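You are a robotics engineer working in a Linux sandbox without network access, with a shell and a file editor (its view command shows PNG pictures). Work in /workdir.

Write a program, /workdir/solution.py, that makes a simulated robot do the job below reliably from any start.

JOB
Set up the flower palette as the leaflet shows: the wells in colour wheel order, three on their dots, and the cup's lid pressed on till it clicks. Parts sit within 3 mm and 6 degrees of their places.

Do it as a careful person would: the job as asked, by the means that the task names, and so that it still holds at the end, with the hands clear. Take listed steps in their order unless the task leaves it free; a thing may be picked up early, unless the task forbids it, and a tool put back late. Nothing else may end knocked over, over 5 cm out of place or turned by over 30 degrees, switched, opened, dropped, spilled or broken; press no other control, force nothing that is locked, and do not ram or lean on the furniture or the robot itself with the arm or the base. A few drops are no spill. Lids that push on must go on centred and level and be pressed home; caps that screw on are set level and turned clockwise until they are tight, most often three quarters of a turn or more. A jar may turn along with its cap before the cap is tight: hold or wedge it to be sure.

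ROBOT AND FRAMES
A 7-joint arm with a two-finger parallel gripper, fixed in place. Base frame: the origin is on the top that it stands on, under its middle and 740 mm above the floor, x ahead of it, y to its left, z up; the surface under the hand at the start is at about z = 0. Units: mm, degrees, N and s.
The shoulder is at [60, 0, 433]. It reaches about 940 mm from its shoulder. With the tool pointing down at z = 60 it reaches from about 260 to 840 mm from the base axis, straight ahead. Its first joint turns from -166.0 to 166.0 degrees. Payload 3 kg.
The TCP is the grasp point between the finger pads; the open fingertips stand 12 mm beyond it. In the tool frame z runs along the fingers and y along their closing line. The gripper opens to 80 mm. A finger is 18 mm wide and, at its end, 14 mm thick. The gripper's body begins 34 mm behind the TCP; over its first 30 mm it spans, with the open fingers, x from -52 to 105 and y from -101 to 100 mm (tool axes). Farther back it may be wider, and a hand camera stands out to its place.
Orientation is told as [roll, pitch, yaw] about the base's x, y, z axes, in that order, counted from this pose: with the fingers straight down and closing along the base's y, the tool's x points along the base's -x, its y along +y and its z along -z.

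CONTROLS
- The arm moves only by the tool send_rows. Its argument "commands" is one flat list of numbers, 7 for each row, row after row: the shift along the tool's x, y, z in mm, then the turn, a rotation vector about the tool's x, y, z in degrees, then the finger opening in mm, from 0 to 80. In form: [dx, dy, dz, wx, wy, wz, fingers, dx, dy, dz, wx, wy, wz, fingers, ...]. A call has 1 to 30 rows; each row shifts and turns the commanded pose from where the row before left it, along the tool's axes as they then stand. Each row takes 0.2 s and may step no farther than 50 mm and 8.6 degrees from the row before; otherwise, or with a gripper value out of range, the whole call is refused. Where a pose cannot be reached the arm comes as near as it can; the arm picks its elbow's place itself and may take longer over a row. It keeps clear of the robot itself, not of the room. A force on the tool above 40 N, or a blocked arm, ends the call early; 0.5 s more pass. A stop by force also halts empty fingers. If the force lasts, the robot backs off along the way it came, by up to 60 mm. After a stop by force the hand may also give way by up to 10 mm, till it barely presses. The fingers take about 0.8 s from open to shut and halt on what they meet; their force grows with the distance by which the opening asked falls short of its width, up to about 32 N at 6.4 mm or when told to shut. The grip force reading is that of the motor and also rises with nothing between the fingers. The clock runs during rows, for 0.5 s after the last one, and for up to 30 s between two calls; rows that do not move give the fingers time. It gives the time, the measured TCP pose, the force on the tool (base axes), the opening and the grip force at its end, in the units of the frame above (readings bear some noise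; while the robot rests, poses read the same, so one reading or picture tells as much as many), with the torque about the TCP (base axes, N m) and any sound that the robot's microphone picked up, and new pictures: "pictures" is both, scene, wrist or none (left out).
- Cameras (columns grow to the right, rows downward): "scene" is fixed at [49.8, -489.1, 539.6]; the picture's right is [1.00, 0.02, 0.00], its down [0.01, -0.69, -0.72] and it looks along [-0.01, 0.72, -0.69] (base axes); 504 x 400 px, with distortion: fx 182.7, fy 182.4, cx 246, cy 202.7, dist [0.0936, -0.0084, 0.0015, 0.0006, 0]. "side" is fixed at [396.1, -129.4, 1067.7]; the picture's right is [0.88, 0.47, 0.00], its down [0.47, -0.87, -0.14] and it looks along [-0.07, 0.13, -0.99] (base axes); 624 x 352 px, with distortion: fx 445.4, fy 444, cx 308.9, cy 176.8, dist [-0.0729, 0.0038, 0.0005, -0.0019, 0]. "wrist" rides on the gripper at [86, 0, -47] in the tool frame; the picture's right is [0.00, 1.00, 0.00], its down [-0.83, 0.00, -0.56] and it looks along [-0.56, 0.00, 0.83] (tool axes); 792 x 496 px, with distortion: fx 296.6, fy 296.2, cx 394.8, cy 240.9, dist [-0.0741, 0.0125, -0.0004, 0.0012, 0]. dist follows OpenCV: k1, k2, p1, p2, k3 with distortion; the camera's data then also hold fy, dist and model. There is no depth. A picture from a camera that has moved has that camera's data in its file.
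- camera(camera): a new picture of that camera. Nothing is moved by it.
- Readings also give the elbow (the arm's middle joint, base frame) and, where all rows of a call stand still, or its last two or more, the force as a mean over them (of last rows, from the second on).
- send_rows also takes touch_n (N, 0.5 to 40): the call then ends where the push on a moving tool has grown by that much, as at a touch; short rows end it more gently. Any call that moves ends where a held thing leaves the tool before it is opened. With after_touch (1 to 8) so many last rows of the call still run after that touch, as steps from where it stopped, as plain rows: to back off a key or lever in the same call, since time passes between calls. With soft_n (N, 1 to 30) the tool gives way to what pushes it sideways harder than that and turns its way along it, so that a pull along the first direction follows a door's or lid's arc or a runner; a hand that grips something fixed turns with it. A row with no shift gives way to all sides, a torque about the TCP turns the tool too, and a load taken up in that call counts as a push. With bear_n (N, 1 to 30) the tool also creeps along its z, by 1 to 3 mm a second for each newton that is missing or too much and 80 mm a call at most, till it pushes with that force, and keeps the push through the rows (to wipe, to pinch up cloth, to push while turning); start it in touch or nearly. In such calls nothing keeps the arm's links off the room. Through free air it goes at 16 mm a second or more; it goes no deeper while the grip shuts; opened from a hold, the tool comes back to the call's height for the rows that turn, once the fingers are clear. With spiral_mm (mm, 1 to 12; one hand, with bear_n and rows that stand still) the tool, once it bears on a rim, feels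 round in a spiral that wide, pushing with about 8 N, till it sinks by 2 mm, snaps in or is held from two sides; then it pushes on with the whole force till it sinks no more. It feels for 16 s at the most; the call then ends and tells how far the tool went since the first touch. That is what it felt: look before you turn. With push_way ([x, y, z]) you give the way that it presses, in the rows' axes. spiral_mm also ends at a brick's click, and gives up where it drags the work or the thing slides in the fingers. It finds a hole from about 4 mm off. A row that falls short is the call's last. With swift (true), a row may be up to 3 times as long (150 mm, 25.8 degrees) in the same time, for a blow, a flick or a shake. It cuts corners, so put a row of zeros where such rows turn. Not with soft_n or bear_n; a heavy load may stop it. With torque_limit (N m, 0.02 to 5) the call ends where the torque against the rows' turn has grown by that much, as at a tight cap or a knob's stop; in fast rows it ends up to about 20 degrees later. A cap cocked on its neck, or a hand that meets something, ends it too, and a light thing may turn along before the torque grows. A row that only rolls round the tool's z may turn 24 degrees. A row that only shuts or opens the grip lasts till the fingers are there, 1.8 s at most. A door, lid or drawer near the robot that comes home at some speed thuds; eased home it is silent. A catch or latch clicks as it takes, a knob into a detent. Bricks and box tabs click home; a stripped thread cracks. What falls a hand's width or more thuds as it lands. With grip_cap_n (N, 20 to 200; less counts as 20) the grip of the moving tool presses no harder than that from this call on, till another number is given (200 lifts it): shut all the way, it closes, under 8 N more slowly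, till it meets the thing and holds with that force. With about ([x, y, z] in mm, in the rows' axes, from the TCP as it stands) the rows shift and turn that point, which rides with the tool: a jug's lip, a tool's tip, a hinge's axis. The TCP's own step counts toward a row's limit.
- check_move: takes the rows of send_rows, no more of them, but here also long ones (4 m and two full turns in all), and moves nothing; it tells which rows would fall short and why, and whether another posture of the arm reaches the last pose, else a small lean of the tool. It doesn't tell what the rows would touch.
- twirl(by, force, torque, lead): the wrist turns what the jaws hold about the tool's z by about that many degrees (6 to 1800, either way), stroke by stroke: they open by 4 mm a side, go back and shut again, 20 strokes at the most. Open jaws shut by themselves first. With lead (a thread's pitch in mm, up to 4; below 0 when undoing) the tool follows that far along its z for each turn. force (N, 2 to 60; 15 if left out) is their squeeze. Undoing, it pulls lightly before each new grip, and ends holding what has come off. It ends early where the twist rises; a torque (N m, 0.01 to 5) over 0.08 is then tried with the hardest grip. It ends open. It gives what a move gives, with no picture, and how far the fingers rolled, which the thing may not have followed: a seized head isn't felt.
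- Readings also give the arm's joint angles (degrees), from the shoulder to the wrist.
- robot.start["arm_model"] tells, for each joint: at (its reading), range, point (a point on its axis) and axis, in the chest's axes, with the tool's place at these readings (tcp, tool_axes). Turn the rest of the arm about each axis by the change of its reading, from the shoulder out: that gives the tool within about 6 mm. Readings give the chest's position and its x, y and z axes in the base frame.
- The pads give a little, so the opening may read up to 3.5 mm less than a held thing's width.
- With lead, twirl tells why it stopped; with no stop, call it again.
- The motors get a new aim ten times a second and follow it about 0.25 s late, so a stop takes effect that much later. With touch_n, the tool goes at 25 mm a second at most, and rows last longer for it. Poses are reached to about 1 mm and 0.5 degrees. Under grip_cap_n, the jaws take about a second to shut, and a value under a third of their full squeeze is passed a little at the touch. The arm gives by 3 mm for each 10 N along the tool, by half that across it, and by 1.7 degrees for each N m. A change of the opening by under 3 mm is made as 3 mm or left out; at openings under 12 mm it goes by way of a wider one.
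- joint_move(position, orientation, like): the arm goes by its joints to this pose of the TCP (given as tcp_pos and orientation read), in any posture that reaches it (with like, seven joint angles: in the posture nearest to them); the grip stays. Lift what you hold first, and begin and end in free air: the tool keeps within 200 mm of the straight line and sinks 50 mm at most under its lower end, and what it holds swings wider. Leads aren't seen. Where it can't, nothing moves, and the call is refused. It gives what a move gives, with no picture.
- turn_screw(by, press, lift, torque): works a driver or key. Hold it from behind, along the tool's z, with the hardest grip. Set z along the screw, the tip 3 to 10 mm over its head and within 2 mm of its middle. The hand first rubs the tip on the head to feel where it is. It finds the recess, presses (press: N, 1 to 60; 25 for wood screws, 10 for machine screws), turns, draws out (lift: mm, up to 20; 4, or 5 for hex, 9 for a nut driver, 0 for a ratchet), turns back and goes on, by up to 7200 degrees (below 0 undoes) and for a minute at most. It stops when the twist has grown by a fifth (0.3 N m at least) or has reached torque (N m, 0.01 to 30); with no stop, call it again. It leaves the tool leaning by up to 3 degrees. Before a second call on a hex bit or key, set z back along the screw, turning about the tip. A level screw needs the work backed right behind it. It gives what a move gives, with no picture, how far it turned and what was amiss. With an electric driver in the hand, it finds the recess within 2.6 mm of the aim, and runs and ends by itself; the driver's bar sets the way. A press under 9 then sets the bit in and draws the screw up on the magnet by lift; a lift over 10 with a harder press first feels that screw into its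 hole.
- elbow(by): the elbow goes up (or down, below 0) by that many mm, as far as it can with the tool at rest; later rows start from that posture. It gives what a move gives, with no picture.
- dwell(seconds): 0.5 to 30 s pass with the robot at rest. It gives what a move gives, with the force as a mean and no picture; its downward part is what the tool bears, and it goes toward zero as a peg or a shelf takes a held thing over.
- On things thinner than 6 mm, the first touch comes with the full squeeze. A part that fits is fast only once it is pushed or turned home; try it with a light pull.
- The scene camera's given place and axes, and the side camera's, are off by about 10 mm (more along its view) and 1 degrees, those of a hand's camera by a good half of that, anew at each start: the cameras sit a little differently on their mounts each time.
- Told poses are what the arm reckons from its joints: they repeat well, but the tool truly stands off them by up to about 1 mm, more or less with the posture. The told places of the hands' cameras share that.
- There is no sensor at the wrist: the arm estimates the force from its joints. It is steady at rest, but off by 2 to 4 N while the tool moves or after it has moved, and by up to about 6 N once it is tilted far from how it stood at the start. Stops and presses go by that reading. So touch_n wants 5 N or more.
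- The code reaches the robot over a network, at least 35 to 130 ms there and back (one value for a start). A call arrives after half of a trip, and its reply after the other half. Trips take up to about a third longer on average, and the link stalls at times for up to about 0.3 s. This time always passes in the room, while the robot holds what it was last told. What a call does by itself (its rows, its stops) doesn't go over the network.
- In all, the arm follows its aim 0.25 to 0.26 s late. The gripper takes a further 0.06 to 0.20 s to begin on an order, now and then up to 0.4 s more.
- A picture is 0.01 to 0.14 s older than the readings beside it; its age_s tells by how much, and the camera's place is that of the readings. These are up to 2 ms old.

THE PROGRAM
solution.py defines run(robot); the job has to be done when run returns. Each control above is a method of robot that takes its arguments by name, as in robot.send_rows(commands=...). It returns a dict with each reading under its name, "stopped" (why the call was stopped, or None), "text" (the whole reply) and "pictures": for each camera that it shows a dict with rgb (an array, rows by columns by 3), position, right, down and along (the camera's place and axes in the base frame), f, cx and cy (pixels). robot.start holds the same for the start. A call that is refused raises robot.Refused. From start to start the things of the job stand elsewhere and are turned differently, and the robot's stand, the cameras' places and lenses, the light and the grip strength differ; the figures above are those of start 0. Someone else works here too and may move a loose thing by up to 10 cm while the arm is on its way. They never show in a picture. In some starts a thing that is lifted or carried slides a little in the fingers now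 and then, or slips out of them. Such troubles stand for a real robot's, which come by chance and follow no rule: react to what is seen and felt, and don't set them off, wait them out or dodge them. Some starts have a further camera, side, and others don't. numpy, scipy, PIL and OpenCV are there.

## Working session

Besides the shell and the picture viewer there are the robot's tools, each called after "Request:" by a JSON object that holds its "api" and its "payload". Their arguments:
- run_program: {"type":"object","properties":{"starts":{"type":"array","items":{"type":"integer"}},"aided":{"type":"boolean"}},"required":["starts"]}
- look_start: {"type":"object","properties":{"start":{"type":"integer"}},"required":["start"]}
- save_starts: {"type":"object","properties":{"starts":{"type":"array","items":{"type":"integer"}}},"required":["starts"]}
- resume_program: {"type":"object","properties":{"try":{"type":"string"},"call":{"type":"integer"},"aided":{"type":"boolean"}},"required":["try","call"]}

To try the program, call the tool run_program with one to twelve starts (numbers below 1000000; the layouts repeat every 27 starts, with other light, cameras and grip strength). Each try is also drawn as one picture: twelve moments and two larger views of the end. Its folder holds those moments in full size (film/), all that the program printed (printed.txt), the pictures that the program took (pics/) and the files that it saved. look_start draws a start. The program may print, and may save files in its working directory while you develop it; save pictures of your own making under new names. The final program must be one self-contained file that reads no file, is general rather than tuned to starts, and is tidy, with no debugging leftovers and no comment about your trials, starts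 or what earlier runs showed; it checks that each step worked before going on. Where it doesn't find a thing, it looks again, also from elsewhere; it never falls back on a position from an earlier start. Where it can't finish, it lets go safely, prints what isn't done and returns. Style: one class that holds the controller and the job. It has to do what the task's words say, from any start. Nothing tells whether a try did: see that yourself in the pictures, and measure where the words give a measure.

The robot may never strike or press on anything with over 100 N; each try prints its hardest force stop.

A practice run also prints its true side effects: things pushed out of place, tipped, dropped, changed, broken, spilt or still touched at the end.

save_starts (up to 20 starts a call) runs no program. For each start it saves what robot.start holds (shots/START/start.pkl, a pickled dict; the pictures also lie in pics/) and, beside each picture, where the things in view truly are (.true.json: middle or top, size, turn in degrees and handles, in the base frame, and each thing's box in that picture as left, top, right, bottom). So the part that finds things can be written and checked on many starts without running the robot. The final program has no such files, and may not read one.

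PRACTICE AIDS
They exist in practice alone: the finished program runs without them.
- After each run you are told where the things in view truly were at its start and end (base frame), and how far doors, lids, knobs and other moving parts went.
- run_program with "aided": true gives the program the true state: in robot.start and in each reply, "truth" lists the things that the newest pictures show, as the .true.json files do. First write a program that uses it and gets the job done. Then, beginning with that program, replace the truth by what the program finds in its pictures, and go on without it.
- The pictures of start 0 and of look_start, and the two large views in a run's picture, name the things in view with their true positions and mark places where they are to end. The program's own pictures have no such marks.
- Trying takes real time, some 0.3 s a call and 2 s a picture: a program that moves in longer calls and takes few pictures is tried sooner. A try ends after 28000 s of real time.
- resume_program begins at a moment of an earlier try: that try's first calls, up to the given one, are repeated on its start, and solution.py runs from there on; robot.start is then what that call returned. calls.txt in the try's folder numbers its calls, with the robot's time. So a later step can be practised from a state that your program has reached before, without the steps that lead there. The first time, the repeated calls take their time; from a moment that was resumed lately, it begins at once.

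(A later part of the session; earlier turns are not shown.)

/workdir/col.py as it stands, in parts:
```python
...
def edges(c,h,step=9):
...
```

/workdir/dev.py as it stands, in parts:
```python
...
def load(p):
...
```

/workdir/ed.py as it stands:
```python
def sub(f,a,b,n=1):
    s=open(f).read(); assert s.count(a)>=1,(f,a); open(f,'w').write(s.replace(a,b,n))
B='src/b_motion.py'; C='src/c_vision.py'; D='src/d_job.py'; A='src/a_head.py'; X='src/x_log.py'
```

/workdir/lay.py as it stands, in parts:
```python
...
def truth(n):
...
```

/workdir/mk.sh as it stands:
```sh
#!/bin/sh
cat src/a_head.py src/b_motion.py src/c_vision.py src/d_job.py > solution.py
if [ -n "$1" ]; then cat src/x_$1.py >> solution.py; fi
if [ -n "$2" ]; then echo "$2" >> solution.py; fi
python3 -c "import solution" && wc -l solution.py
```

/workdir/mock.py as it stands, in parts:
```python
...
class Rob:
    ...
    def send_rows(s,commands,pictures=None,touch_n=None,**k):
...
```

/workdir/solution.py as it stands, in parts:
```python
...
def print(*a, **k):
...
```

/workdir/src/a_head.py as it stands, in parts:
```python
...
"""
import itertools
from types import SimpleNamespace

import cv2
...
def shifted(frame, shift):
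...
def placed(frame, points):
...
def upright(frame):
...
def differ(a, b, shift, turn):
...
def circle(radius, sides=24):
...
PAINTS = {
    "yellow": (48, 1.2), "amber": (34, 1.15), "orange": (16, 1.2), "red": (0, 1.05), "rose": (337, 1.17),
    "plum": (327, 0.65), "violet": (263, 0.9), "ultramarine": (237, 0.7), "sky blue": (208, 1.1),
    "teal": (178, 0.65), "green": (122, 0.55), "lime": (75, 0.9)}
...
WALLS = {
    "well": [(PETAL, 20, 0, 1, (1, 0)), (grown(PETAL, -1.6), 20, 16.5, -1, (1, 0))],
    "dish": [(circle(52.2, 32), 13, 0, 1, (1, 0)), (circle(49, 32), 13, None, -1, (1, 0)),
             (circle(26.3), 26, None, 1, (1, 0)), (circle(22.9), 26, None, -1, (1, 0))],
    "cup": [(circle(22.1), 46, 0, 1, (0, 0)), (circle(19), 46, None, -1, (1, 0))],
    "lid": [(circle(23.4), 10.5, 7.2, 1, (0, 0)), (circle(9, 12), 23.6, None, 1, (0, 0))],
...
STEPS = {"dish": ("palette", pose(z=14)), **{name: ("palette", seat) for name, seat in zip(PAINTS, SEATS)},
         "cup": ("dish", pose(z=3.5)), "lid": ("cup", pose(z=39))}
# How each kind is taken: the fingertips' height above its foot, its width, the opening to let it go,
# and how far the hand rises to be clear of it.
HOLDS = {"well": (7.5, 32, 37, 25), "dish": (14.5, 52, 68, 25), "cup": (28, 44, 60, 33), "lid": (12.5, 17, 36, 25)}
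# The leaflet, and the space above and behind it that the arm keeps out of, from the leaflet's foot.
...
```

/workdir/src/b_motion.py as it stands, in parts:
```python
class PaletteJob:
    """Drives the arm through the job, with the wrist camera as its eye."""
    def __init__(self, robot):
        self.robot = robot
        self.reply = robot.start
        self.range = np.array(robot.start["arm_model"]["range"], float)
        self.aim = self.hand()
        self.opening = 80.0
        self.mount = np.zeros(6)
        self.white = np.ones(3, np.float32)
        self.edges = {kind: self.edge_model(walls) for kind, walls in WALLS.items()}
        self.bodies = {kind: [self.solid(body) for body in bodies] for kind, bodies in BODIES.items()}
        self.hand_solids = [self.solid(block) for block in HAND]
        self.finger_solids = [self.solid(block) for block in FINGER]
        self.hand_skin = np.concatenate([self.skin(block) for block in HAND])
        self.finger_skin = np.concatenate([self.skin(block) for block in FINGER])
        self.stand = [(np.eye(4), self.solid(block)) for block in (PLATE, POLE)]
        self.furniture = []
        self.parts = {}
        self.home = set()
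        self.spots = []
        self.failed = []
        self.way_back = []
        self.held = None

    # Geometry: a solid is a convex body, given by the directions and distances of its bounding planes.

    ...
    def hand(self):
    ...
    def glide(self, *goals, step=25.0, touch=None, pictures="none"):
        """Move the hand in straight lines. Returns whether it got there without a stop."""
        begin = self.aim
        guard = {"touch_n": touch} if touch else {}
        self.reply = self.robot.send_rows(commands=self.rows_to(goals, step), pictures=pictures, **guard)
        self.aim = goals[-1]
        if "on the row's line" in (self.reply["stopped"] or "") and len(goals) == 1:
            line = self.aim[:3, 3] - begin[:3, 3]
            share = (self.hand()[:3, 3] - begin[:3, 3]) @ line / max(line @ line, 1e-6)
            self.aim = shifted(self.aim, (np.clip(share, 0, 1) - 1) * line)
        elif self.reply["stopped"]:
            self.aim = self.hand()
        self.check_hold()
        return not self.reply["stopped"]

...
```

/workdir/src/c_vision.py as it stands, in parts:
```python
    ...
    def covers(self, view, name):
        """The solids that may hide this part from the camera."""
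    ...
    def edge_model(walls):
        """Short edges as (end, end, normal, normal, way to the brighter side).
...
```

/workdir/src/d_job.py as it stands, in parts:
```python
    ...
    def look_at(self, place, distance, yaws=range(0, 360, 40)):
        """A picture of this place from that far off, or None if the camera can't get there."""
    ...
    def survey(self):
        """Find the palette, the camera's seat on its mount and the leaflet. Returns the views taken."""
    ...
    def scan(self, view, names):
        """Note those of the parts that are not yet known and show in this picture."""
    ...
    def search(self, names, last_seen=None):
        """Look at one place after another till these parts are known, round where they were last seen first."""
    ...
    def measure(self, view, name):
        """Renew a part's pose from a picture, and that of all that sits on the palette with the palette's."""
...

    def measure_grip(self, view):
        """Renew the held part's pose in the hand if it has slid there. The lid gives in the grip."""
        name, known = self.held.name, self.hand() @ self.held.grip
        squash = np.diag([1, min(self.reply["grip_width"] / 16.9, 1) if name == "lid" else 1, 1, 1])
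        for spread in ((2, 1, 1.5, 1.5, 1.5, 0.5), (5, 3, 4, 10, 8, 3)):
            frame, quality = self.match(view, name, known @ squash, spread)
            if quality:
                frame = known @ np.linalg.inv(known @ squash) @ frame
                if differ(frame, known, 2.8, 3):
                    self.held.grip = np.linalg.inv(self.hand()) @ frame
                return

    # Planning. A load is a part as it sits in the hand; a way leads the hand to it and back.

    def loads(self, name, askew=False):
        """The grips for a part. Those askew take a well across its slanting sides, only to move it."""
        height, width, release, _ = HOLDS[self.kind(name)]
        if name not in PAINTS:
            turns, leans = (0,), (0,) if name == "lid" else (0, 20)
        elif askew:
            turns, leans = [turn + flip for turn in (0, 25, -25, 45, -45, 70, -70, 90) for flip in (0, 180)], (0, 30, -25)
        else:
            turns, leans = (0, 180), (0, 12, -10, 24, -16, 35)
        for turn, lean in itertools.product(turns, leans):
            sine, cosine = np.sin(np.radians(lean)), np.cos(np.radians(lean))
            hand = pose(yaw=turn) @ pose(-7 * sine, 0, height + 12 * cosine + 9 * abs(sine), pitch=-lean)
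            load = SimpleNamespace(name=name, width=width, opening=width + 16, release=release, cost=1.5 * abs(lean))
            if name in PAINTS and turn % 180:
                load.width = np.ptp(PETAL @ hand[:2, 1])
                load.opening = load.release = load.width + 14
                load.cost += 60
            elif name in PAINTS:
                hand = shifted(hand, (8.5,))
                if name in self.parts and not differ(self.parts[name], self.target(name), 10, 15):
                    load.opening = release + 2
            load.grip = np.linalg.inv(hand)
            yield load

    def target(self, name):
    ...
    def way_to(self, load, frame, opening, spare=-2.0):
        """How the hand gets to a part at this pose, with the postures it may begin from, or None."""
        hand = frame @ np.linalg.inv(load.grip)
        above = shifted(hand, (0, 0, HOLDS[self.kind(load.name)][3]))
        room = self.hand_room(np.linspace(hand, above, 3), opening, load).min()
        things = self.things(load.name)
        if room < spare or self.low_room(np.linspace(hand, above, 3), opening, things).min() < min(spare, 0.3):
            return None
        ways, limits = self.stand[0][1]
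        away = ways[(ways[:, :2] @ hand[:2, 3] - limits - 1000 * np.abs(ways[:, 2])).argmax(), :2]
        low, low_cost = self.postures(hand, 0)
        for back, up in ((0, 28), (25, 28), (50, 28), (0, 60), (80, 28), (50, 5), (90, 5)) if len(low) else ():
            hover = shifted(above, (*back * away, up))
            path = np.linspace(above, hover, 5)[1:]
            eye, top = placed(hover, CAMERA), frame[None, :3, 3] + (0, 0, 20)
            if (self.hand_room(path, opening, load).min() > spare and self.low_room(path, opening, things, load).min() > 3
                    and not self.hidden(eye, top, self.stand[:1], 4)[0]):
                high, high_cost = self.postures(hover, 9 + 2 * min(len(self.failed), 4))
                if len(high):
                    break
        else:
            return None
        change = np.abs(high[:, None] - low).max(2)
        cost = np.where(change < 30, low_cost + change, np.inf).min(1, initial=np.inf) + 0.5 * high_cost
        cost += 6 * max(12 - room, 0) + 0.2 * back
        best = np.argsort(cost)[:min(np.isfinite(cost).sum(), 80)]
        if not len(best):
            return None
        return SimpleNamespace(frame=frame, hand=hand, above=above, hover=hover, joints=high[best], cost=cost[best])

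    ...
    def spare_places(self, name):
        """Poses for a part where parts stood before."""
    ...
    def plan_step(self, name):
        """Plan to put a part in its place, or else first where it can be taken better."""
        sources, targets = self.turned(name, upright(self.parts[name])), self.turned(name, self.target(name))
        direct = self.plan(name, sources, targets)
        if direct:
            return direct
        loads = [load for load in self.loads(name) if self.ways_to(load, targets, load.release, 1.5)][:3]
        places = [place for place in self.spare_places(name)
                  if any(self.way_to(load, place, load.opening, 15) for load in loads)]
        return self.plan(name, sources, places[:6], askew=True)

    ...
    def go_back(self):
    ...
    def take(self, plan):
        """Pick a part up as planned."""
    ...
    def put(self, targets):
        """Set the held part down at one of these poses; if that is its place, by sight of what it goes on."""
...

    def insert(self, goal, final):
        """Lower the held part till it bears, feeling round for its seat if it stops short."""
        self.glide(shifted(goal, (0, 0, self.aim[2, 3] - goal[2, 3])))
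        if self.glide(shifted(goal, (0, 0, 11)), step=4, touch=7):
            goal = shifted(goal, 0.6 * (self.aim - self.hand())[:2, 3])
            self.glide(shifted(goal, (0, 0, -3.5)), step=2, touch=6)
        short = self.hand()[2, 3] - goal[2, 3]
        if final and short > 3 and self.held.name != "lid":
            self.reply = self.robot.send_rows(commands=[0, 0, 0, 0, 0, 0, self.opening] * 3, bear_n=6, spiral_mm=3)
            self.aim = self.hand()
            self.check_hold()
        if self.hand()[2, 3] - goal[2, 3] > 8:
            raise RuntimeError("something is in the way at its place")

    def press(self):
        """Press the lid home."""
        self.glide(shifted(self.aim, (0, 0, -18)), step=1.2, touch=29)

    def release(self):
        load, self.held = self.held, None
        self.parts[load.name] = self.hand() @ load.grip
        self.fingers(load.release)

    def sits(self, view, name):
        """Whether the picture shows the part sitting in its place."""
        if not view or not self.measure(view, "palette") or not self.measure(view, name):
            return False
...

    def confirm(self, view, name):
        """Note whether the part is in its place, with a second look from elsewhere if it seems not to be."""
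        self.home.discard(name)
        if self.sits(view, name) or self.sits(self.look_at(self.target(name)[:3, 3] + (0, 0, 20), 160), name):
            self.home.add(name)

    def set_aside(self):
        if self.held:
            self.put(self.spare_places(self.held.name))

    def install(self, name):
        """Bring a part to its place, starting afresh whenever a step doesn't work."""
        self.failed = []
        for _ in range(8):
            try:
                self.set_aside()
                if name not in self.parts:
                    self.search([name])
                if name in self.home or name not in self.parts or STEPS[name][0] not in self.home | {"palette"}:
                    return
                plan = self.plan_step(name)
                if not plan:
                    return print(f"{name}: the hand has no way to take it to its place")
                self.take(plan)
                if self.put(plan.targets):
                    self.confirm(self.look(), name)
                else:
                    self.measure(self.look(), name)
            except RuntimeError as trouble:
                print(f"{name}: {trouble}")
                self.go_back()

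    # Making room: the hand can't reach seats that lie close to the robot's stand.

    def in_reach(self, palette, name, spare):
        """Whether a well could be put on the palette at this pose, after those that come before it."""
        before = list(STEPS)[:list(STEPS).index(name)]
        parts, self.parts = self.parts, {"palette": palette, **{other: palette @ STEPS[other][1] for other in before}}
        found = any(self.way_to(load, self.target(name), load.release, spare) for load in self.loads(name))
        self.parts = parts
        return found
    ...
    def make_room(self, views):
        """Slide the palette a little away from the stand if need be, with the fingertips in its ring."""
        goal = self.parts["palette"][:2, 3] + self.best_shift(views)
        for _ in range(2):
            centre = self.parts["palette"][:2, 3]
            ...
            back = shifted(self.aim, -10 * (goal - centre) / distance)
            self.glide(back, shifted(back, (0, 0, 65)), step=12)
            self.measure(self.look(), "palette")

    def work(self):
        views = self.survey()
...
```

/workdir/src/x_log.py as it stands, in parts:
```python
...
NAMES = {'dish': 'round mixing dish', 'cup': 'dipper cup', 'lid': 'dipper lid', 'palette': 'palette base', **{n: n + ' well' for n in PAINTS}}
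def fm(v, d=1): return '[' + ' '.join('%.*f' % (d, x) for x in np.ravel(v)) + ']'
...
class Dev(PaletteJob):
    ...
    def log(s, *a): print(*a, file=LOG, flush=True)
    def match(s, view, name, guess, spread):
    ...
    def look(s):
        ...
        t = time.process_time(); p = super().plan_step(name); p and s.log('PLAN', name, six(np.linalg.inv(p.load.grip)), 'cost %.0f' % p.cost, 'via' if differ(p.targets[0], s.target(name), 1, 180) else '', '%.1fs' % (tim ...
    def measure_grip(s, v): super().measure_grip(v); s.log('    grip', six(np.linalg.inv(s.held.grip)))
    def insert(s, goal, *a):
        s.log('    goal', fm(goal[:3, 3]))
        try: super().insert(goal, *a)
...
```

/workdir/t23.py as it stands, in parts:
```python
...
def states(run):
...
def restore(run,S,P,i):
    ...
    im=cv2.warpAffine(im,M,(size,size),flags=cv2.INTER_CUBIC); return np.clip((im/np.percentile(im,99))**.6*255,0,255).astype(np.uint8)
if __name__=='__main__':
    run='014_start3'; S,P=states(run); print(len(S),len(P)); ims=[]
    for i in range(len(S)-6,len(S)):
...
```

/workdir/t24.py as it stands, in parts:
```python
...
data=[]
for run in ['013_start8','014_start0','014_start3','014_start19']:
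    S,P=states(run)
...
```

```bash
cd /workdir; R=runs/015_start19; awk '/SHIFT/{c++} /PLAN dish/{c=0} c==1' $R/log.txt | cut -c1-170 | grep -v pictures;  awk '/PLAN lid/{c++} c>=1' $R/log.txt | cut -c1-190 | grep -v pictures; tail -14 $R/calls.txt
```

```text
SHIFT [18.4 -18.4]
  15 s t28.5 [278.6 -169.1 162.8] F [-1 -0 -0] w0.0 q [-41 4 9 163 -33 38 -14]   
  16 j t32.0 [219.6 -194.8 90.3] F [-1 1 -0] w0.0 q [-61 27 -3 152 -138 -2 -15]   
    match palette q0.55 d [0.2 0.7 -0.3 -0.1 0.1 0.3] tilt 0 err [0.8 0.4 -0.4 0.4]
  18 s t34.6 [219.9 -194.4 37.5] F [-1 0 -0] w0.0 q [-70 38 6 147 -142 6 -13]   
  19 s t37.8 [219.9 -193.6 27.7] F [-1 -0 0] w0.0 q [-71 40 6 146 -143 7 -12] {'touch_n': 6}  
  20 s t39.4 [244.1 -217.7 28.3] F [-1 0 0] w0.0 q [-64 40 2 141 -137 2 -16]   
  21 s t43.6 [265.5 -238.6 28.8] F [-10 9 6] w0.0 q [-56 42 -5 136 -131 -4 -18]   
  22 s t45.6 [261.6 -235.6 92.9] F [-1 1 1] w0.0 q [-42 31 -19 142 -130 -12 -18]   
    match palette q0.00 d [-0.6 1.3 -0.2 -5.9 0.6 -0.6] tilt 0 err [-18.8 18.8 -0.6 -6.5]
    spot palette [240.2 -211.1 -0.5 -42.5 0.0 0.0]
PLAN lid [0.0 0.0 24.5 0.0 0.0 0.0] cost 220  0.3s
  73 s t112.7 [240.8 -213.7 121.0] F [-0 2 -1] w33.3 q [-40 14 -8 162 0 25 -6]   
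  74 j t115.2 [4.1 -490.0 80.0] F [-0 1 -0] w33.3 q [-97 34 0 134 1 12 -7]   
    match lid q0.74 d [0.4 -0.7 1.6 -0.0 0.3 -0.0] tilt 0 err [0.6 -1.3 0.1 -0.0]
  77 s t117.3 [5.8 -489.2 53.7] F [-1 1 0] w33.3 q [-96 39 0 132 1 9 -7]   
    match lid q0.76 d [0.2 0.0 0.3 0.0 0.1 0.1] tilt 0 err [0.5 -1.1 0.3 -0.0]
  79 s t119.0 [5.9 -489.0 53.8] F [-1 1 -0] w33.3 q [-96 39 0 132 1 9 -7]   
  80 s t121.0 [5.8 -489.5 28.7] F [-2 1 1] w33.3 q [-96 43 0 130 1 7 -7] {'touch_n': 7}  
  81 s t122.0 [5.8 -489.5 28.7] F [-2 2 1] w15.2 q [-96 43 0 130 1 7 -7]   
    match lid q0.70 d [0.6 0.4 1.1 -0.0 1.3 -0.1] tilt 0 err [0.5 -0.4 1.5 -0.0]
    grip [-0.4 0.0 24.4 0.0 0.0 0.0]
  83 s t124.6 [5.7 -488.8 81.3] F [-1 1 1] w15.0 q [-96 34 0 134 1 12 -8]   
  84 j t126.3 [127.0 -415.0 99.1] F [-0 1 -1] w15.0 q [-94 27 8 147 -28 7 -5]   
  85 j t127.9 [205.5 -317.3 116.0] F [-0 0 -1] w15.0 q [-98 22 19 156 -62 8 -0]   
  86 j t129.1 [239.1 -212.5 133.7] F [0 -0 -1] w15.0 q [-99 15 29 165 -80 7 -8]   
    match lid q0.62 d [1.7 0.4 1.0 -0.0 1.0 0.0] tilt 0 err [-0.8 -0.6 1.4 -0.0]
    grip [-0.4 0.0 24.4 0.0 0.0 0.0]
    match cup q0.77 d [-0.1 0.2 -0.3 -0.0 -0.0 0.1] tilt 0 err [0.2 -0.8 -0.8 -0.0]
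  89 s t131.3 [238.7 -212.7 105.4] F [-0 2 -0] w15.8 q [-96 24 25 160 -98 10 8]   
    match lid q0.66 d [1.9 0.2 1.3 -0.0 1.3 0.1] tilt 0 err [-0.4 -0.7 1.5 -0.0]
    grip [-0.4 0.0 24.4 0.0 0.0 0.0]
    match cup q0.71 d [-0.1 -0.1 1.3 -0.0 0.0 0.0] tilt 0 err [0.3 -0.8 0.5 -0.0]
    goal [238.6 -212.7 81.8]
  91 s t133.0 [238.7 -212.7 105.6] F [-1 2 -0] w16.5 q [-96 24 25 160 -98 10 8]   
  92 s t134.4 [238.9 -212.9 92.7] F [-0 2 0] w16.5 q [-96 27 25 157 -103 11 12] {'touch_n': 7}  
  93 s t136.6 [239.0 -212.1 83.0] F [-1 2 1] w16.5 q [-96 30 24 156 -107 12 15] {'touch_n': 6} stopped in row 8: touch 
INSERT lid [-0.5 -0.4 1.2 0.0 0.0 0.0]
HEARD {'heard': 'snap'}
  94 s t139.3 [239.6 -212.0 81.7] F [-3 1 8] w16.5 q [-96 30 24 156 -107 12 16] {'touch_n': 29} stopped in row 11: touch ['heard: snap']
  95 s t140.8 [239.6 -211.9 81.7] F [-2 0 -1] w36.5 q [-96 30 24 156 -107 12 16]   
  96 s t142.6 [238.2 -212.2 134.4] F [-1 1 0] w36.5 q [-96 14 27 166 -79 6 -10]   
    match palette q0.59 d [-0.2 -0.0 0.1 0.0 -0.2 0.2] tilt 0 err [-0.4 -0.8 -0.8 -0.5]
    match lid q0.57 d [2.5 -0.0 0.9 0.0 0.5 0.1] tilt 0 err [-1.1 -0.9 1.2 -0.0]
HOME lid True [0.8 0.7 0.7 60.2 0.5 0.1]
!! not done: ['yellow', 'amber', 'orange', 'red', 'rose', 'plum', 'violet', 'ultramarine', 'sky blue', 'teal', 'green', 'lime']
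!! t 143.4 calls 97
84 126.3 s joint_move
85 127.9 s joint_move
86 129.1 s joint_move
87 129.2 s check_move
88 130.0 s send_rows
89 131.3 s send_rows
90 132.1 s send_rows
91 133.0 s send_rows
92 134.4 s send_rows
93 136.6 s send_rows
94 139.3 s send_rows
95 140.8 s send_rows
96 142.6 s send_rows
97 143.4 s send_rows
```

```bash
cd /workdir; cat > lidx.py <<'E'
import numpy as np
def run(robot):
    def go(rows,**k):
        o=robot.send_rows(commands=[float(x) for r in rows for x in list(r)+[0]*(6-len(r))+[G[0]]],**k)
        t=[(x['centre'],x['tilt']) for x in o.get('truth') or [] if x['name'] in('dipper lid','dipper cup')]
        print(round(o['t'],1),o['tcp_pos'],o['wrist_force'],o['grip_width'],o.get('heard'),(o['stopped'] or '')[:150],t); return o
    G=[0]
    go([(DX,DY,12,0,PITCH,0)])
    o=go([(0,0,1.5)]*12,touch_n=6,pictures='wrist')
    if MODE=='spiral': o=go([(0,0,0)]*3,bear_n=28,spiral_mm=3,pictures='wrist')
    if MODE=='soft': o=go([(0,0,0)]*10,bear_n=28,soft_n=2,pictures='wrist')
    if MODE=='plain': o=go([(0,0,1.2)]*15,touch_n=29,pictures='wrist')
    print([l for l in o['text'].split('\n') if ': [' not in l][:9])
    G[0]=36; go([(0,0,0)]); go([(0,0,-25)]*2,pictures='wrist')
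E
(cat lidx.py; echo "DX,DY,PITCH,MODE=2.5,0,0,'spiral'") > solution.py
```

```text
(no output)
```

Request:
{"api": "resume_program", "payload": {"try": "015_start19", "call": 91, "aided": true}}

```text
start 19: the program ran to its end; ended at 155 s after 5 calls; force stops 0; side effects: none; picture: runs/016_start19/film.png
truly, at the start (base frame, mm): palette base middle [220.0, -194.0, 10.0], turned -133.0 degrees; yellow well middle [428.0, 3.0, 14.0], turned -147.0 degrees; amber well middle [-84.0, -325.0, 14.0], turned -131.0 degrees; orange well middle [277.0, 147.0, 10.0], turned -81.0 degrees; red well middle [436.0, -110.0, 14.0], turned -136.0 degrees; rose well middle [480.0, 56.0, 14.0], turned -124.0 degrees; plum well middle [541.0, -5.0, 14.0], turned -137.0 degrees; violet well middle [-132.0, -381.0, 14.0], turned -121.0 degrees; ultramarine well middle [419.0, 117.0, 14.0], turned -138.0 degrees; sky blue well middle [375.0, -49.0, 14.0], turned -126.0 degrees; teal well middle [-35.0, -269.0, 14.0], turned -135.0 degrees; green well middle [315.0, 12.0, 14.0], turned -127.0 degrees; lime well middle [489.0, -57.0, 14.0], turned -140.0 degrees; round mixing dish middle [50.0, -371.0, 17.0], turned 49.0 degrees; dipper cup middle [-58.0, -434.0, 27.0], turned 49.0 degrees; dipper lid middle [5.0, -488.0, 17.0], turned 49.0 degrees
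truly, at the end (base frame, mm): palette base middle [240.0, -211.0, 10.0], turned -132.0 degrees; yellow well middle [428.0, 3.0, 14.0], turned -147.0 degrees; amber well middle [-84.0, -325.0, 14.0], turned -131.0 degrees; orange well middle [277.0, 147.0, 10.0], turned -81.0 degrees; red well middle [436.0, -110.0, 14.0], turned -136.0 degrees; rose well middle [480.0, 56.0, 14.0], turned -124.0 degrees; plum well middle [541.0, -5.0, 14.0], turned -137.0 degrees; violet well middle [-132.0, -381.0, 14.0], turned -121.0 degrees; ultramarine well middle [419.0, 117.0, 14.0], turned -138.0 degrees; sky blue well middle [375.0, -49.0, 14.0], turned -126.0 degrees; teal well middle [-35.0, -269.0, 14.0], turned -135.0 degrees; green well middle [315.0, 12.0, 14.0], turned -127.0 degrees; lime well middle [489.0, -57.0, 14.0], turned -140.0 degrees; round mixing dish middle [239.0, -212.0, 27.0], turned 98.0 degrees; dipper cup middle [239.0, -212.0, 41.0], turned 99.0 degrees; dipper lid middle [237.0, -213.0, 75.0], turned 150.0 degrees
133.8 [235.8, -213.3, 93.4] [-0.6, 2.0, 1.1] 16.5 None  [([238.0, -212.0, 41.0], 0), ([235.0, -214.0, 81.0], 0)]
135.5 [236.0, -213.5, 88.5] [-1.7, 1.8, 0.5] 16.5 None stopped in row 5: the force on the tool changed by as much as was asked; the commanded pose now lies on the row's line, as far along as the tool got [([238.0, -212.0, 41.0], 0), ([234.0, -214.0, 76.0], 0)]
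152.5 [236.8, -213.3, 88.0] [-2.4, 0.8, 8.2] 16.7 None  [([239.0, -212.0, 41.0], 0), ([235.0, -214.0, 76.0], 5)]
['t: 152.5', 'grip_width: 16.7', 'grasp_force: 34.3']
153.9 [237.0, -213.3, 88.1] [-0.6, 1.0, 0.0] 35.8 None  [([239.0, -213.0, 41.0], 0), ([235.0, -214.0, 76.0], 6)]
154.9 [236.4, -212.4, 135.2] [-0.2, 1.7, 0.4] 35.8 None  [([239.0, -212.0, 41.0], 0), ([237.0, -213.0, 75.0], 13)]
```

```bash
cd /workdir; cat > solution.py <<'E'
import numpy as np
def run(robot):
    def go(rows,show=True,**k):
        o=robot.send_rows(commands=[float(x) for r in rows for x in list(r)+[0]*(7-len(r))],**k)
        t=[(x['centre'],x['tilt']) for x in o.get('truth') or [] if x['name'] in('dipper lid','dipper cup')]
        if show: print(o['tcp_pos'],o['wrist_force'],o.get('heard'),t)
        return o
    o=go([(0,0,13)],False); at=np.zeros(2)
    for d in [(3,0),(2,0),(-4,0),(-3,0),(0,3),(0,2),(0,-3),(0,-2),(1.3,0),(-2,0),(0,1),(0,-1),(0,0)]:
        go([(*(d-at),0),(0,0,0)],False); at=np.array(d,float); print(d,end=' ')
        o=go([(0,0,1)]*12,touch_n=5,pictures='wrist')
        if o.get('heard'): break
        go([(0,0,o['tcp_pos'][2]-92.5)],False)
E
```

```text
(no output)
```

Request:
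{"api": "resume_program", "payload": {"try": "015_start19", "call": 91, "aided": true}}

```text
start 19: the program ran to its end; ended at 186 s after 40 calls; force stops 0; side effects: fp lid is still touched; picture: runs/017_start19/film.png
truly, at the start (base frame, mm): palette base middle [220.0, -194.0, 10.0], turned -133.0 degrees; yellow well middle [428.0, 3.0, 14.0], turned -147.0 degrees; amber well middle [-84.0, -325.0, 14.0], turned -131.0 degrees; orange well middle [277.0, 147.0, 10.0], turned -81.0 degrees; red well middle [436.0, -110.0, 14.0], turned -136.0 degrees; rose well middle [480.0, 56.0, 14.0], turned -124.0 degrees; plum well middle [541.0, -5.0, 14.0], turned -137.0 degrees; violet well middle [-132.0, -381.0, 14.0], turned -121.0 degrees; ultramarine well middle [419.0, 117.0, 14.0], turned -138.0 degrees; sky blue well middle [375.0, -49.0, 14.0], turned -126.0 degrees; teal well middle [-35.0, -269.0, 14.0], turned -135.0 degrees; green well middle [315.0, 12.0, 14.0], turned -127.0 degrees; lime well middle [489.0, -57.0, 14.0], turned -140.0 degrees; round mixing dish middle [50.0, -371.0, 17.0], turned 49.0 degrees; dipper cup middle [-58.0, -434.0, 27.0], turned 49.0 degrees; dipper lid middle [5.0, -488.0, 17.0], turned 49.0 degrees
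truly, at the end (base frame, mm): palette base middle [240.0, -211.0, 10.0], turned -132.0 degrees; yellow well middle [428.0, 3.0, 14.0], turned -147.0 degrees; amber well middle [-84.0, -325.0, 14.0], turned -131.0 degrees; orange well middle [277.0, 147.0, 10.0], turned -81.0 degrees; red well middle [436.0, -110.0, 14.0], turned -136.0 degrees; rose well middle [480.0, 56.0, 14.0], turned -124.0 degrees; plum well middle [541.0, -5.0, 14.0], turned -137.0 degrees; violet well middle [-132.0, -381.0, 14.0], turned -121.0 degrees; ultramarine well middle [419.0, 117.0, 14.0], turned -138.0 degrees; sky blue well middle [375.0, -49.0, 14.0], turned -126.0 degrees; teal well middle [-35.0, -269.0, 14.0], turned -135.0 degrees; green well middle [315.0, 12.0, 14.0], turned -127.0 degrees; lime well middle [489.0, -57.0, 14.0], turned -140.0 degrees; round mixing dish middle [239.0, -212.0, 27.0], turned 97.0 degrees; dipper cup middle [238.0, -212.0, 41.0], turned 96.0 degrees; dipper lid middle [237.0, -213.0, 80.0], turned 152.0 degrees
(3, 0) [235.6, -212.9, 88.7] [-1.1, 1.7, 1.5] None [([238.0, -212.0, 41.0], 0), ([234.0, -214.0, 77.0], 0)]
(2, 0) [236.6, -213.2, 88.4] [-0.6, 0.7, 0.7] None [([238.0, -212.0, 41.0], 0), ([235.0, -214.0, 76.0], 0)]
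(-4, 0) [242.4, -211.2, 88.7] [-0.8, 0.3, 1.2] None [([238.0, -212.0, 41.0], 0), ([241.0, -212.0, 77.0], 0)]
(-3, 0) [241.2, -211.9, 83.0] [-0.1, 2.1, -0.1] None [([240.0, -212.0, 41.0], 0), ([240.0, -212.0, 71.0], 0)]
(0, 3) [237.2, -209.3, 88.6] [-1.8, 1.7, 1.6] None [([240.0, -212.0, 41.0], 0), ([236.0, -210.0, 77.0], 0)]
(0, 2) [238.0, -211.0, 88.6] [-0.7, 1.8, 0.8] None [([240.0, -212.0, 41.0], 0), ([237.0, -211.0, 76.0], 0)]
(0, -3) [239.5, -215.2, 88.4] [0.2, 1.1, 1.2] None [([240.0, -212.0, 41.0], 0), ([238.0, -216.0, 77.0], 0)]
(0, -2) [238.9, -214.6, 88.5] [-0.9, 1.2, -0.2] None [([240.0, -212.0, 41.0], 0), ([238.0, -215.0, 76.0], 0)]
(1.3, 0) [237.2, -213.2, 88.4] [-0.5, 0.1, 0.7] None [([240.0, -212.0, 41.0], 0), ([236.0, -214.0, 76.0], 1)]
(-2, 0) [240.4, -212.0, 83.0] [-0.5, 0.7, 1.2] None [([239.0, -212.0, 41.0], 0), ([239.0, -213.0, 71.0], 1)]
(0, 1) [238.4, -211.5, 86.7] [0.2, 1.4, 0.6] None [([238.0, -212.0, 41.0], 1), ([237.0, -212.0, 75.0], 1)]
(0, -1) [239.4, -212.7, 86.8] [-1.5, 1.5, 0.6] None [([238.0, -212.0, 41.0], 0), ([238.0, -213.0, 75.0], 1)]
(0, 0) [238.5, -212.1, 87.3] [0.4, 1.2, 1.1] None [([238.0, -212.0, 41.0], 0), ([237.0, -213.0, 75.0], 1)]
```

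```bash
cd /workdir; cat > t25.py <<'E'
exec(open('t23.py').read().split("if __name__")[0])
np.set_printoptions(suppress=True,linewidth=170,precision=2)
def six(T): return np.r_[T[:3, 3], Rotation.from_matrix(T[:3, :3]).as_euler('ZYX', degrees=True)]
def inhand(runs,kinds):
  data=[]
  for run in runs:
    S,P=states(run); ref=None
    for i,s in enumerate(S):
        if not s['held'] or PaletteJob.kind(s['held']['name']) not in kinds: continue
        j,v=restore(run,S,P,i); n=j.held.name
        if s['caller']=='take':
            j0,v0=restore(run,S,P,i-1); g=j0.parts[n]
            f,q=j0.fit(v0,j.kind(n),upright(g),np.array((3,3,2,3*(n in PAINTS),.5,.5)),j0.covers(v0,n))
            ref=np.linalg.inv(j.hand())@upright(f); nom=j.held.grip.copy(); nom[[0,2],3]=ref[[0,2],3]; nom[1,3]=0; ref=nom
        data.append((run,s['n'],s['caller'],n,j,v,ref))
  return data
def fit(d,spread):
    run,k,c,n,j,v,ref=d; j.edges[j.kind(n)]=j.edge_model(WALLS[j.kind(n)])
    sq=np.diag([1,min(j.reply['grip_width']/16.9,1) if n=='lid' else 1,1,1]); known=j.hand()@ref
    f,q=j.fit(v,j.kind(n),known@sq,np.array(spread,float),j.covers(v,n)); f=known@np.linalg.inv(known@sq)@f
    e=six(np.linalg.inv(known)@f); s=np.sign(ref[0,0]); e[[0,1,4,5]]*=s
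    return np.r_[e,q]
if __name__=='__main__':
    for kind in ('lid','cup','dish','well'):
        D=inhand(['013_start8','014_start0','014_start3','014_start19','015_start19'],[kind])
        if kind=='lid': D=[d for d in D if not(d[0]=='014_start0' and d[1]>90)]
        y=1.5*(kind=='well')
        for sp in ((2,1,1.5,y,1.5,.5),(1.5,1,.2,y/3,.2,.2),(1.5,1,1.5,y/3,.2,.2)):
            E=np.array([fit(d,sp) for d in D]); print(kind,sp,len(E),'\n  ',E.mean(0),E.std(0))
            if kind=='lid' and sp[2]==.2:
                for d,e in zip(D,E): print('     ',d[:3],d[4].reply['grip_width'],e)
E
python3 t25.py 2>&1 | grep -v Warn
```

```text
lid (2, 1, 1.5, 0.0, 1.5, 0.5) 15 
   [ 0.56  0.09  0.76 -0.    1.35  0.03  0.68] [0.76 0.26 0.62 0.   0.65 0.09 0.06]
lid (1.5, 1, 0.2, 0.0, 0.2, 0.2) 15 
   [ 0.42  0.08 -0.06 -0.    0.02  0.01  0.64] [0.58 0.26 0.13 0.   0.07 0.02 0.07]
      ('013_start8', 638, 'take') 15.7 [ 0.07 -0.12 -0.21  0.    0.11  0.    0.74]
      ('013_start8', 643, 'put') 15.7 [-0.36  0.1  -0.16  0.    0.03  0.02  0.76]
      ('013_start8', 645, 'put') 15.7 [-0.43  0.15 -0.05  0.    0.03  0.02  0.74]
      ('014_start0', 73, 'take') 15.1 [ 0.32 -0.41 -0.05 -0.   -0.08  0.04  0.6 ]
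      ('014_start0', 78, 'put') 15.1 [ 0.61 -0.3   0.19 -0.    0.16  0.03  0.52]
      ('014_start0', 80, 'put') 16.6 [ 0.52 -0.2  -0.19  0.    0.03  0.01  0.59]
      ('014_start3', 72, 'take') 15.5 [-0.2   0.51 -0.18  0.    0.05 -0.04  0.63]
      ('014_start3', 77, 'put') 15.5 [ 0.05  0.03 -0.16 -0.    0.03 -0.    0.63]
      ('014_start3', 79, 'put') 16.6 [ 0.45 -0.21  0.04 -0.   -0.04  0.02  0.6 ]
      ('014_start19', 105, 'take') 15.4 [ 0.18  0.1  -0.03 -0.   -0.05 -0.01  0.65]
      ('014_start19', 110, 'put') 15.3 [ 1.26  0.29 -0.12 -0.    0.01  0.01  0.59]
      ('014_start19', 112, 'put') 16.7 [ 0.74  0.3  -0.14  0.   -0.01  0.02  0.71]
      ('015_start19', 82, 'take') 15.2 [ 0.25  0.39 -0.07 -0.   -0.07 -0.01  0.65]
      ('015_start19', 88, 'put') 15.1 [ 1.45  0.35  0.22 -0.    0.11  0.    0.55]
      ('015_start19', 90, 'put') 16.5 [ 1.44  0.15  0.01 -0.   -0.02 -0.01  0.61]
lid (1.5, 1, 1.5, 0.0, 0.2, 0.2) 15 
   [ 0.94  0.08  0.61 -0.    0.15  0.    0.65] [0.89 0.29 0.61 0.   0.09 0.02 0.06]
cup (2, 1, 1.5, 0.0, 1.5, 0.5) 15 
   [-0.25  0.06  0.07  0.    0.39 -0.01  0.7 ] [0.39 0.27 0.2  0.   0.24 0.17 0.03]
cup (1.5, 1, 0.2, 0.0, 0.2, 0.2) 15 
   [-0.19  0.06  0.07  0.    0.31 -0.01  0.7 ] [0.35 0.27 0.15 0.   0.19 0.13 0.03]
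cup (1.5, 1, 1.5, 0.0, 0.2, 0.2) 15 
   [-0.18  0.06  0.09  0.    0.3  -0.01  0.7 ] [0.36 0.26 0.2  0.   0.19 0.13 0.03]
dish (2, 1, 1.5, 0.0, 1.5, 0.5) 16 
   [-0.04  0.11  0.02 -0.    0.61 -0.03  0.65] [0.22 0.43 0.16 0.   0.12 0.16 0.04]
dish (1.5, 1, 0.2, 0.0, 0.2, 0.2) 16 
   [-0.01  0.11  0.04 -0.    0.53 -0.03  0.64] [0.22 0.43 0.14 0.   0.11 0.12 0.04]
dish (1.5, 1, 1.5, 0.0, 0.2, 0.2) 16 
   [-0.01  0.11  0.05 -0.    0.52 -0.02  0.64] [0.22 0.43 0.16 0.   0.11 0.12 0.04]
well (2, 1, 1.5, 1.5, 1.5, 0.5) 55 
   [ 0.12  0.06  0.41  0.06  0.45 -0.18  0.57] [0.67 0.43 0.44 0.41 0.44 0.2  0.06]
well (1.5, 1, 0.2, 0.5, 0.2, 0.2) 55 
   [ 0.06  0.07  0.31  0.04  0.18 -0.06  0.56] [0.55 0.46 0.23 0.24 0.11 0.08 0.06]
well (1.5, 1, 1.5, 0.5, 0.2, 0.2) 55 
   [ 0.3   0.11  0.54  0.04  0.1  -0.05  0.57] [0.66 0.45 0.43 0.25 0.09 0.07 0.06]
```

```bash
cd /workdir
python3 - <<'E'
from ed import *
import re
sub(A,'''# How each kind is taken: the fingertips' height above its foot, its width, the opening to let it go,
# and how far the hand rises to be clear of it.
HOLDS = {"well": (7.5, 32, 37, 25), "dish": (14.5, 52, 68, 25), "cup": (28, 44, 60, 33), "lid": (12.5, 17, 36, 25)}''','''# How each kind is handled: the fingertips' height above its foot, its width, the opening to let it go,
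# how far the hand rises to be clear of it, and how deep its seat is.
Hold = namedtuple("Hold", "tips width release rise depth")
HOLDS = {"well": Hold(7.5, 32, 37, 25, 5), "dish": Hold(14.5, 52, 68, 25, 5),
         "cup": Hold(28, 44, 60, 33, 23), "lid": Hold(12.5, 17, 36, 25, 7)}''')
sub(A,'import itertools\n','import itertools\nfrom collections import namedtuple\n')
sub(A,'        self.held = None\n','        self.held = None\n        self.clicked = False\n')
sub(B,'''        self.aim = goals[-1]
        if "on the''','''        self.clicked |= "snap" in str(self.reply.get("heard"))
        self.aim = goals[-1]
        if "on the''')
sub(D,"height, width, release, _ = HOLDS[self.kind(name)]","height, width, release = HOLDS[self.kind(name)][:3]")
sub(D,"HOLDS[self.kind(load.name)][3]","HOLDS[self.kind(load.name)].rise")
s=open(D).read()
a=s.index("    def measure_grip"); b=s.index("    # Planning.")
s=s[:a]+'''    def measure_grip(self, view):
        """Renew the held part's pose in the hand; a big slide counts only if it suits the picture better."""
        name, known, best = self.held.name, self.hand() @ self.held.grip, 0.0
        squash = np.diag([1, min(self.reply["grip_width"] / 16.9, 1) if name == "lid" else 1, 1, 1])
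        for spread in ((0.6, 0.6, 0.05, 0.4, 0.1, 0.1), (2, 1, 2, 1.5, 3, 0.5), (5, 3, 4, 10, 8, 3)):
            frame, quality = self.match(view, name, known @ squash, spread)
            frame = known @ np.linalg.inv(known @ squash) @ frame
            if quality > best + 0.03 and (not best or differ(frame, self.hand() @ self.held.grip, 2, 3)):
                best, self.held.grip = quality, np.linalg.inv(self.hand()) @ frame

'''+s[b:]
a=s.index("    def insert("); b=s.index("    def release(")
s=s[:a]+'''    def insert(self, goal, final):
        """Lower the held part till it bears. Where it stops on the rim of its seat, try a little aside."""
        clear = 5 + HOLDS[self.kind(self.held.name)].depth * final
        self.glide(shifted(goal, (0, 0, self.aim[2, 3] - goal[2, 3])))
        if not self.glide(shifted(goal, (0, 0, clear)), step=4, touch=9):
            raise RuntimeError("something is in the way at its place")
        goal, rim = shifted(goal, 0.6 * (self.aim - self.hand())[:2, 3]), 0
        for aside in np.r_[[(0, 0)], circle(1.6, 6), [(0, 0)], circle(3, 10)]:
            if rim:
                self.glide(shifted(self.aim, (0, 0, 4)), shifted(goal, (*aside, rim + 4)))
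            touched = not self.glide(shifted(goal, (*aside, -3.5)), step=1.5, touch=6)
            short = self.hand()[2, 3] - goal[2, 3]
            if not final or not touched or short < max(3.3, rim - 3.5):
                return
            rim = max(rim, short)
        raise RuntimeError("it doesn't go into its seat")

    def press(self):
        """Press the lid on till it clicks."""
        for force in (20, 28, 33):
            self.glide(shifted(self.aim, (0, 0, -18)), step=1, touch=force)
            if self.clicked:
                return
        raise RuntimeError("it didn't click")

'''+s[b:]
a=s.index("    def confirm("); b=s.index("    # Making room")
s=s[:a]+'''    def confirm(self, view, name):
        """Note whether the part is in its place, with a second look from elsewhere if it seems not to be."""
        if name == "lid" and self.clicked or self.sits(view, name) or self.sits(
                self.look_at(self.target(name)[:3, 3] + (0, 0, 20), 160), name):
            self.home.add(name)
        else:
            self.home.discard(name)

    def review(self):
        """Look the palette over for parts that have left their places."""
        view = self.look_at(self.parts["palette"][:3, 3], 260)
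        if not view or not self.measure(view, "palette"):
            return
        doubtful = [name for name in STEPS if name in self.home and not self.sits(view, name)]
        for name in doubtful:
            if name != "cup" or not self.clicked:
                self.confirm(None, name)

    def set_aside(self):
        if self.held:
            self.put(self.spare_places(self.held.name))

    def install(self, name):
        """Bring a part to its place, starting afresh whenever a step doesn't work."""
        self.failed = []
        for _ in range(7):
            try:
                self.set_aside()
                if name not in self.parts:
                    self.search([name])
                if name in self.home or name not in self.parts or STEPS[name][0] not in self.home | {"palette"}:
                    return
                plan = self.plan_step(name)
                if not plan:
                    return print(f"{name}: the hand has no way to take it to its place")
                self.take(plan)
                if self.put(plan.targets):
                    self.confirm(self.look(), name)
                else:
                    self.measure(self.look(), name)
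            except RuntimeError as trouble:
                print(f"{name}: {trouble}")
                self.go_back()

'''+s[b:]
a=s.index("    def work("); b=s.index("def run(")
s=s[:a]+'''    def let_go(self):
        """Leave nothing in the hand, and the hand clear of the work."""
        try:
            self.go_back()
            self.set_aside()
        except RuntimeError as trouble:
            print(trouble)
        if self.held:
            for _ in range(4):
                if not self.glide(shifted(self.aim, (0, 0, -55)), step=2, touch=6):
                    break
            self.release()
            self.glide(shifted(self.aim, (0, 0, 60)), step=12)

    def work(self):
        try:
            views = self.survey()
            for view in reversed(views):
                self.scan(view, STEPS)
            self.search(STEPS)
            self.make_room(views)
            for names in (["dish", *PAINTS], STEPS, STEPS):
                if not self.home.issuperset(names):
                    for name in names:
                        self.install(name)
                    self.review()
        except (RuntimeError, self.robot.Refused) as trouble:
            print(trouble)
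        self.let_go()
        missing = [name for name in STEPS if name not in self.home]
        print("Not in place: " + ", ".join(missing) if missing else "The palette is set up.")


'''+s[b:]
open(D,'w').write(s)
sub(D,'''        direct = self.plan(name, sources, targets)
        if direct:
            return direct
''','''        cocked = not differ(sources[0], targets[0], 15, 180)
        direct = None if cocked else self.plan(name, sources, targets)
        if direct:
            return direct
''')
sub(D,'''        """Plan to put a part in its place, or else first where it can be taken better."""''','''        """Plan to put a part in its place, or else first where it stands level and can be taken better."""''')
sub(D,'''            self.glide(back, shifted(back, (0, 0, 65)), step=12)
''','''            self.glide(back, shifted(back, (0, 0, 65)), step=12)
            self.parts["palette"] = shifted(self.parts["palette"], goal - centre)
''')
sub(X,"""    def measure_grip(s, v): super().measure_grip(v); s.log('    grip', six(np.linalg.inv(s.held.grip)))""","""    def measure_grip(s, v):
        super().measure_grip(v); t = s.robot.truth.get(NAMES[s.held.name])
        s.log('    grip', six(np.linalg.inv(s.held.grip)), t and 'true-in-hand ' + fm(placed(np.linalg.inv(s.hand()), np.array(t['centre']))) + ' tilt %d' % t['tilt'])""")
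E
./mk.sh log
```

```text
1205 solution.py
Traceback (most recent call last):
  File "<stdin>", line 11, in <module>
  File "/workdir/ed.py", line 2, in sub
    s=open(f).read(); assert s.count(a)>=1,(f,a); open(f,'w').write(s.replace(a,b,n))
                             ^^^^^^^^^^^^^
AssertionError: ('src/a_head.py', '        self.held = None\n')
```

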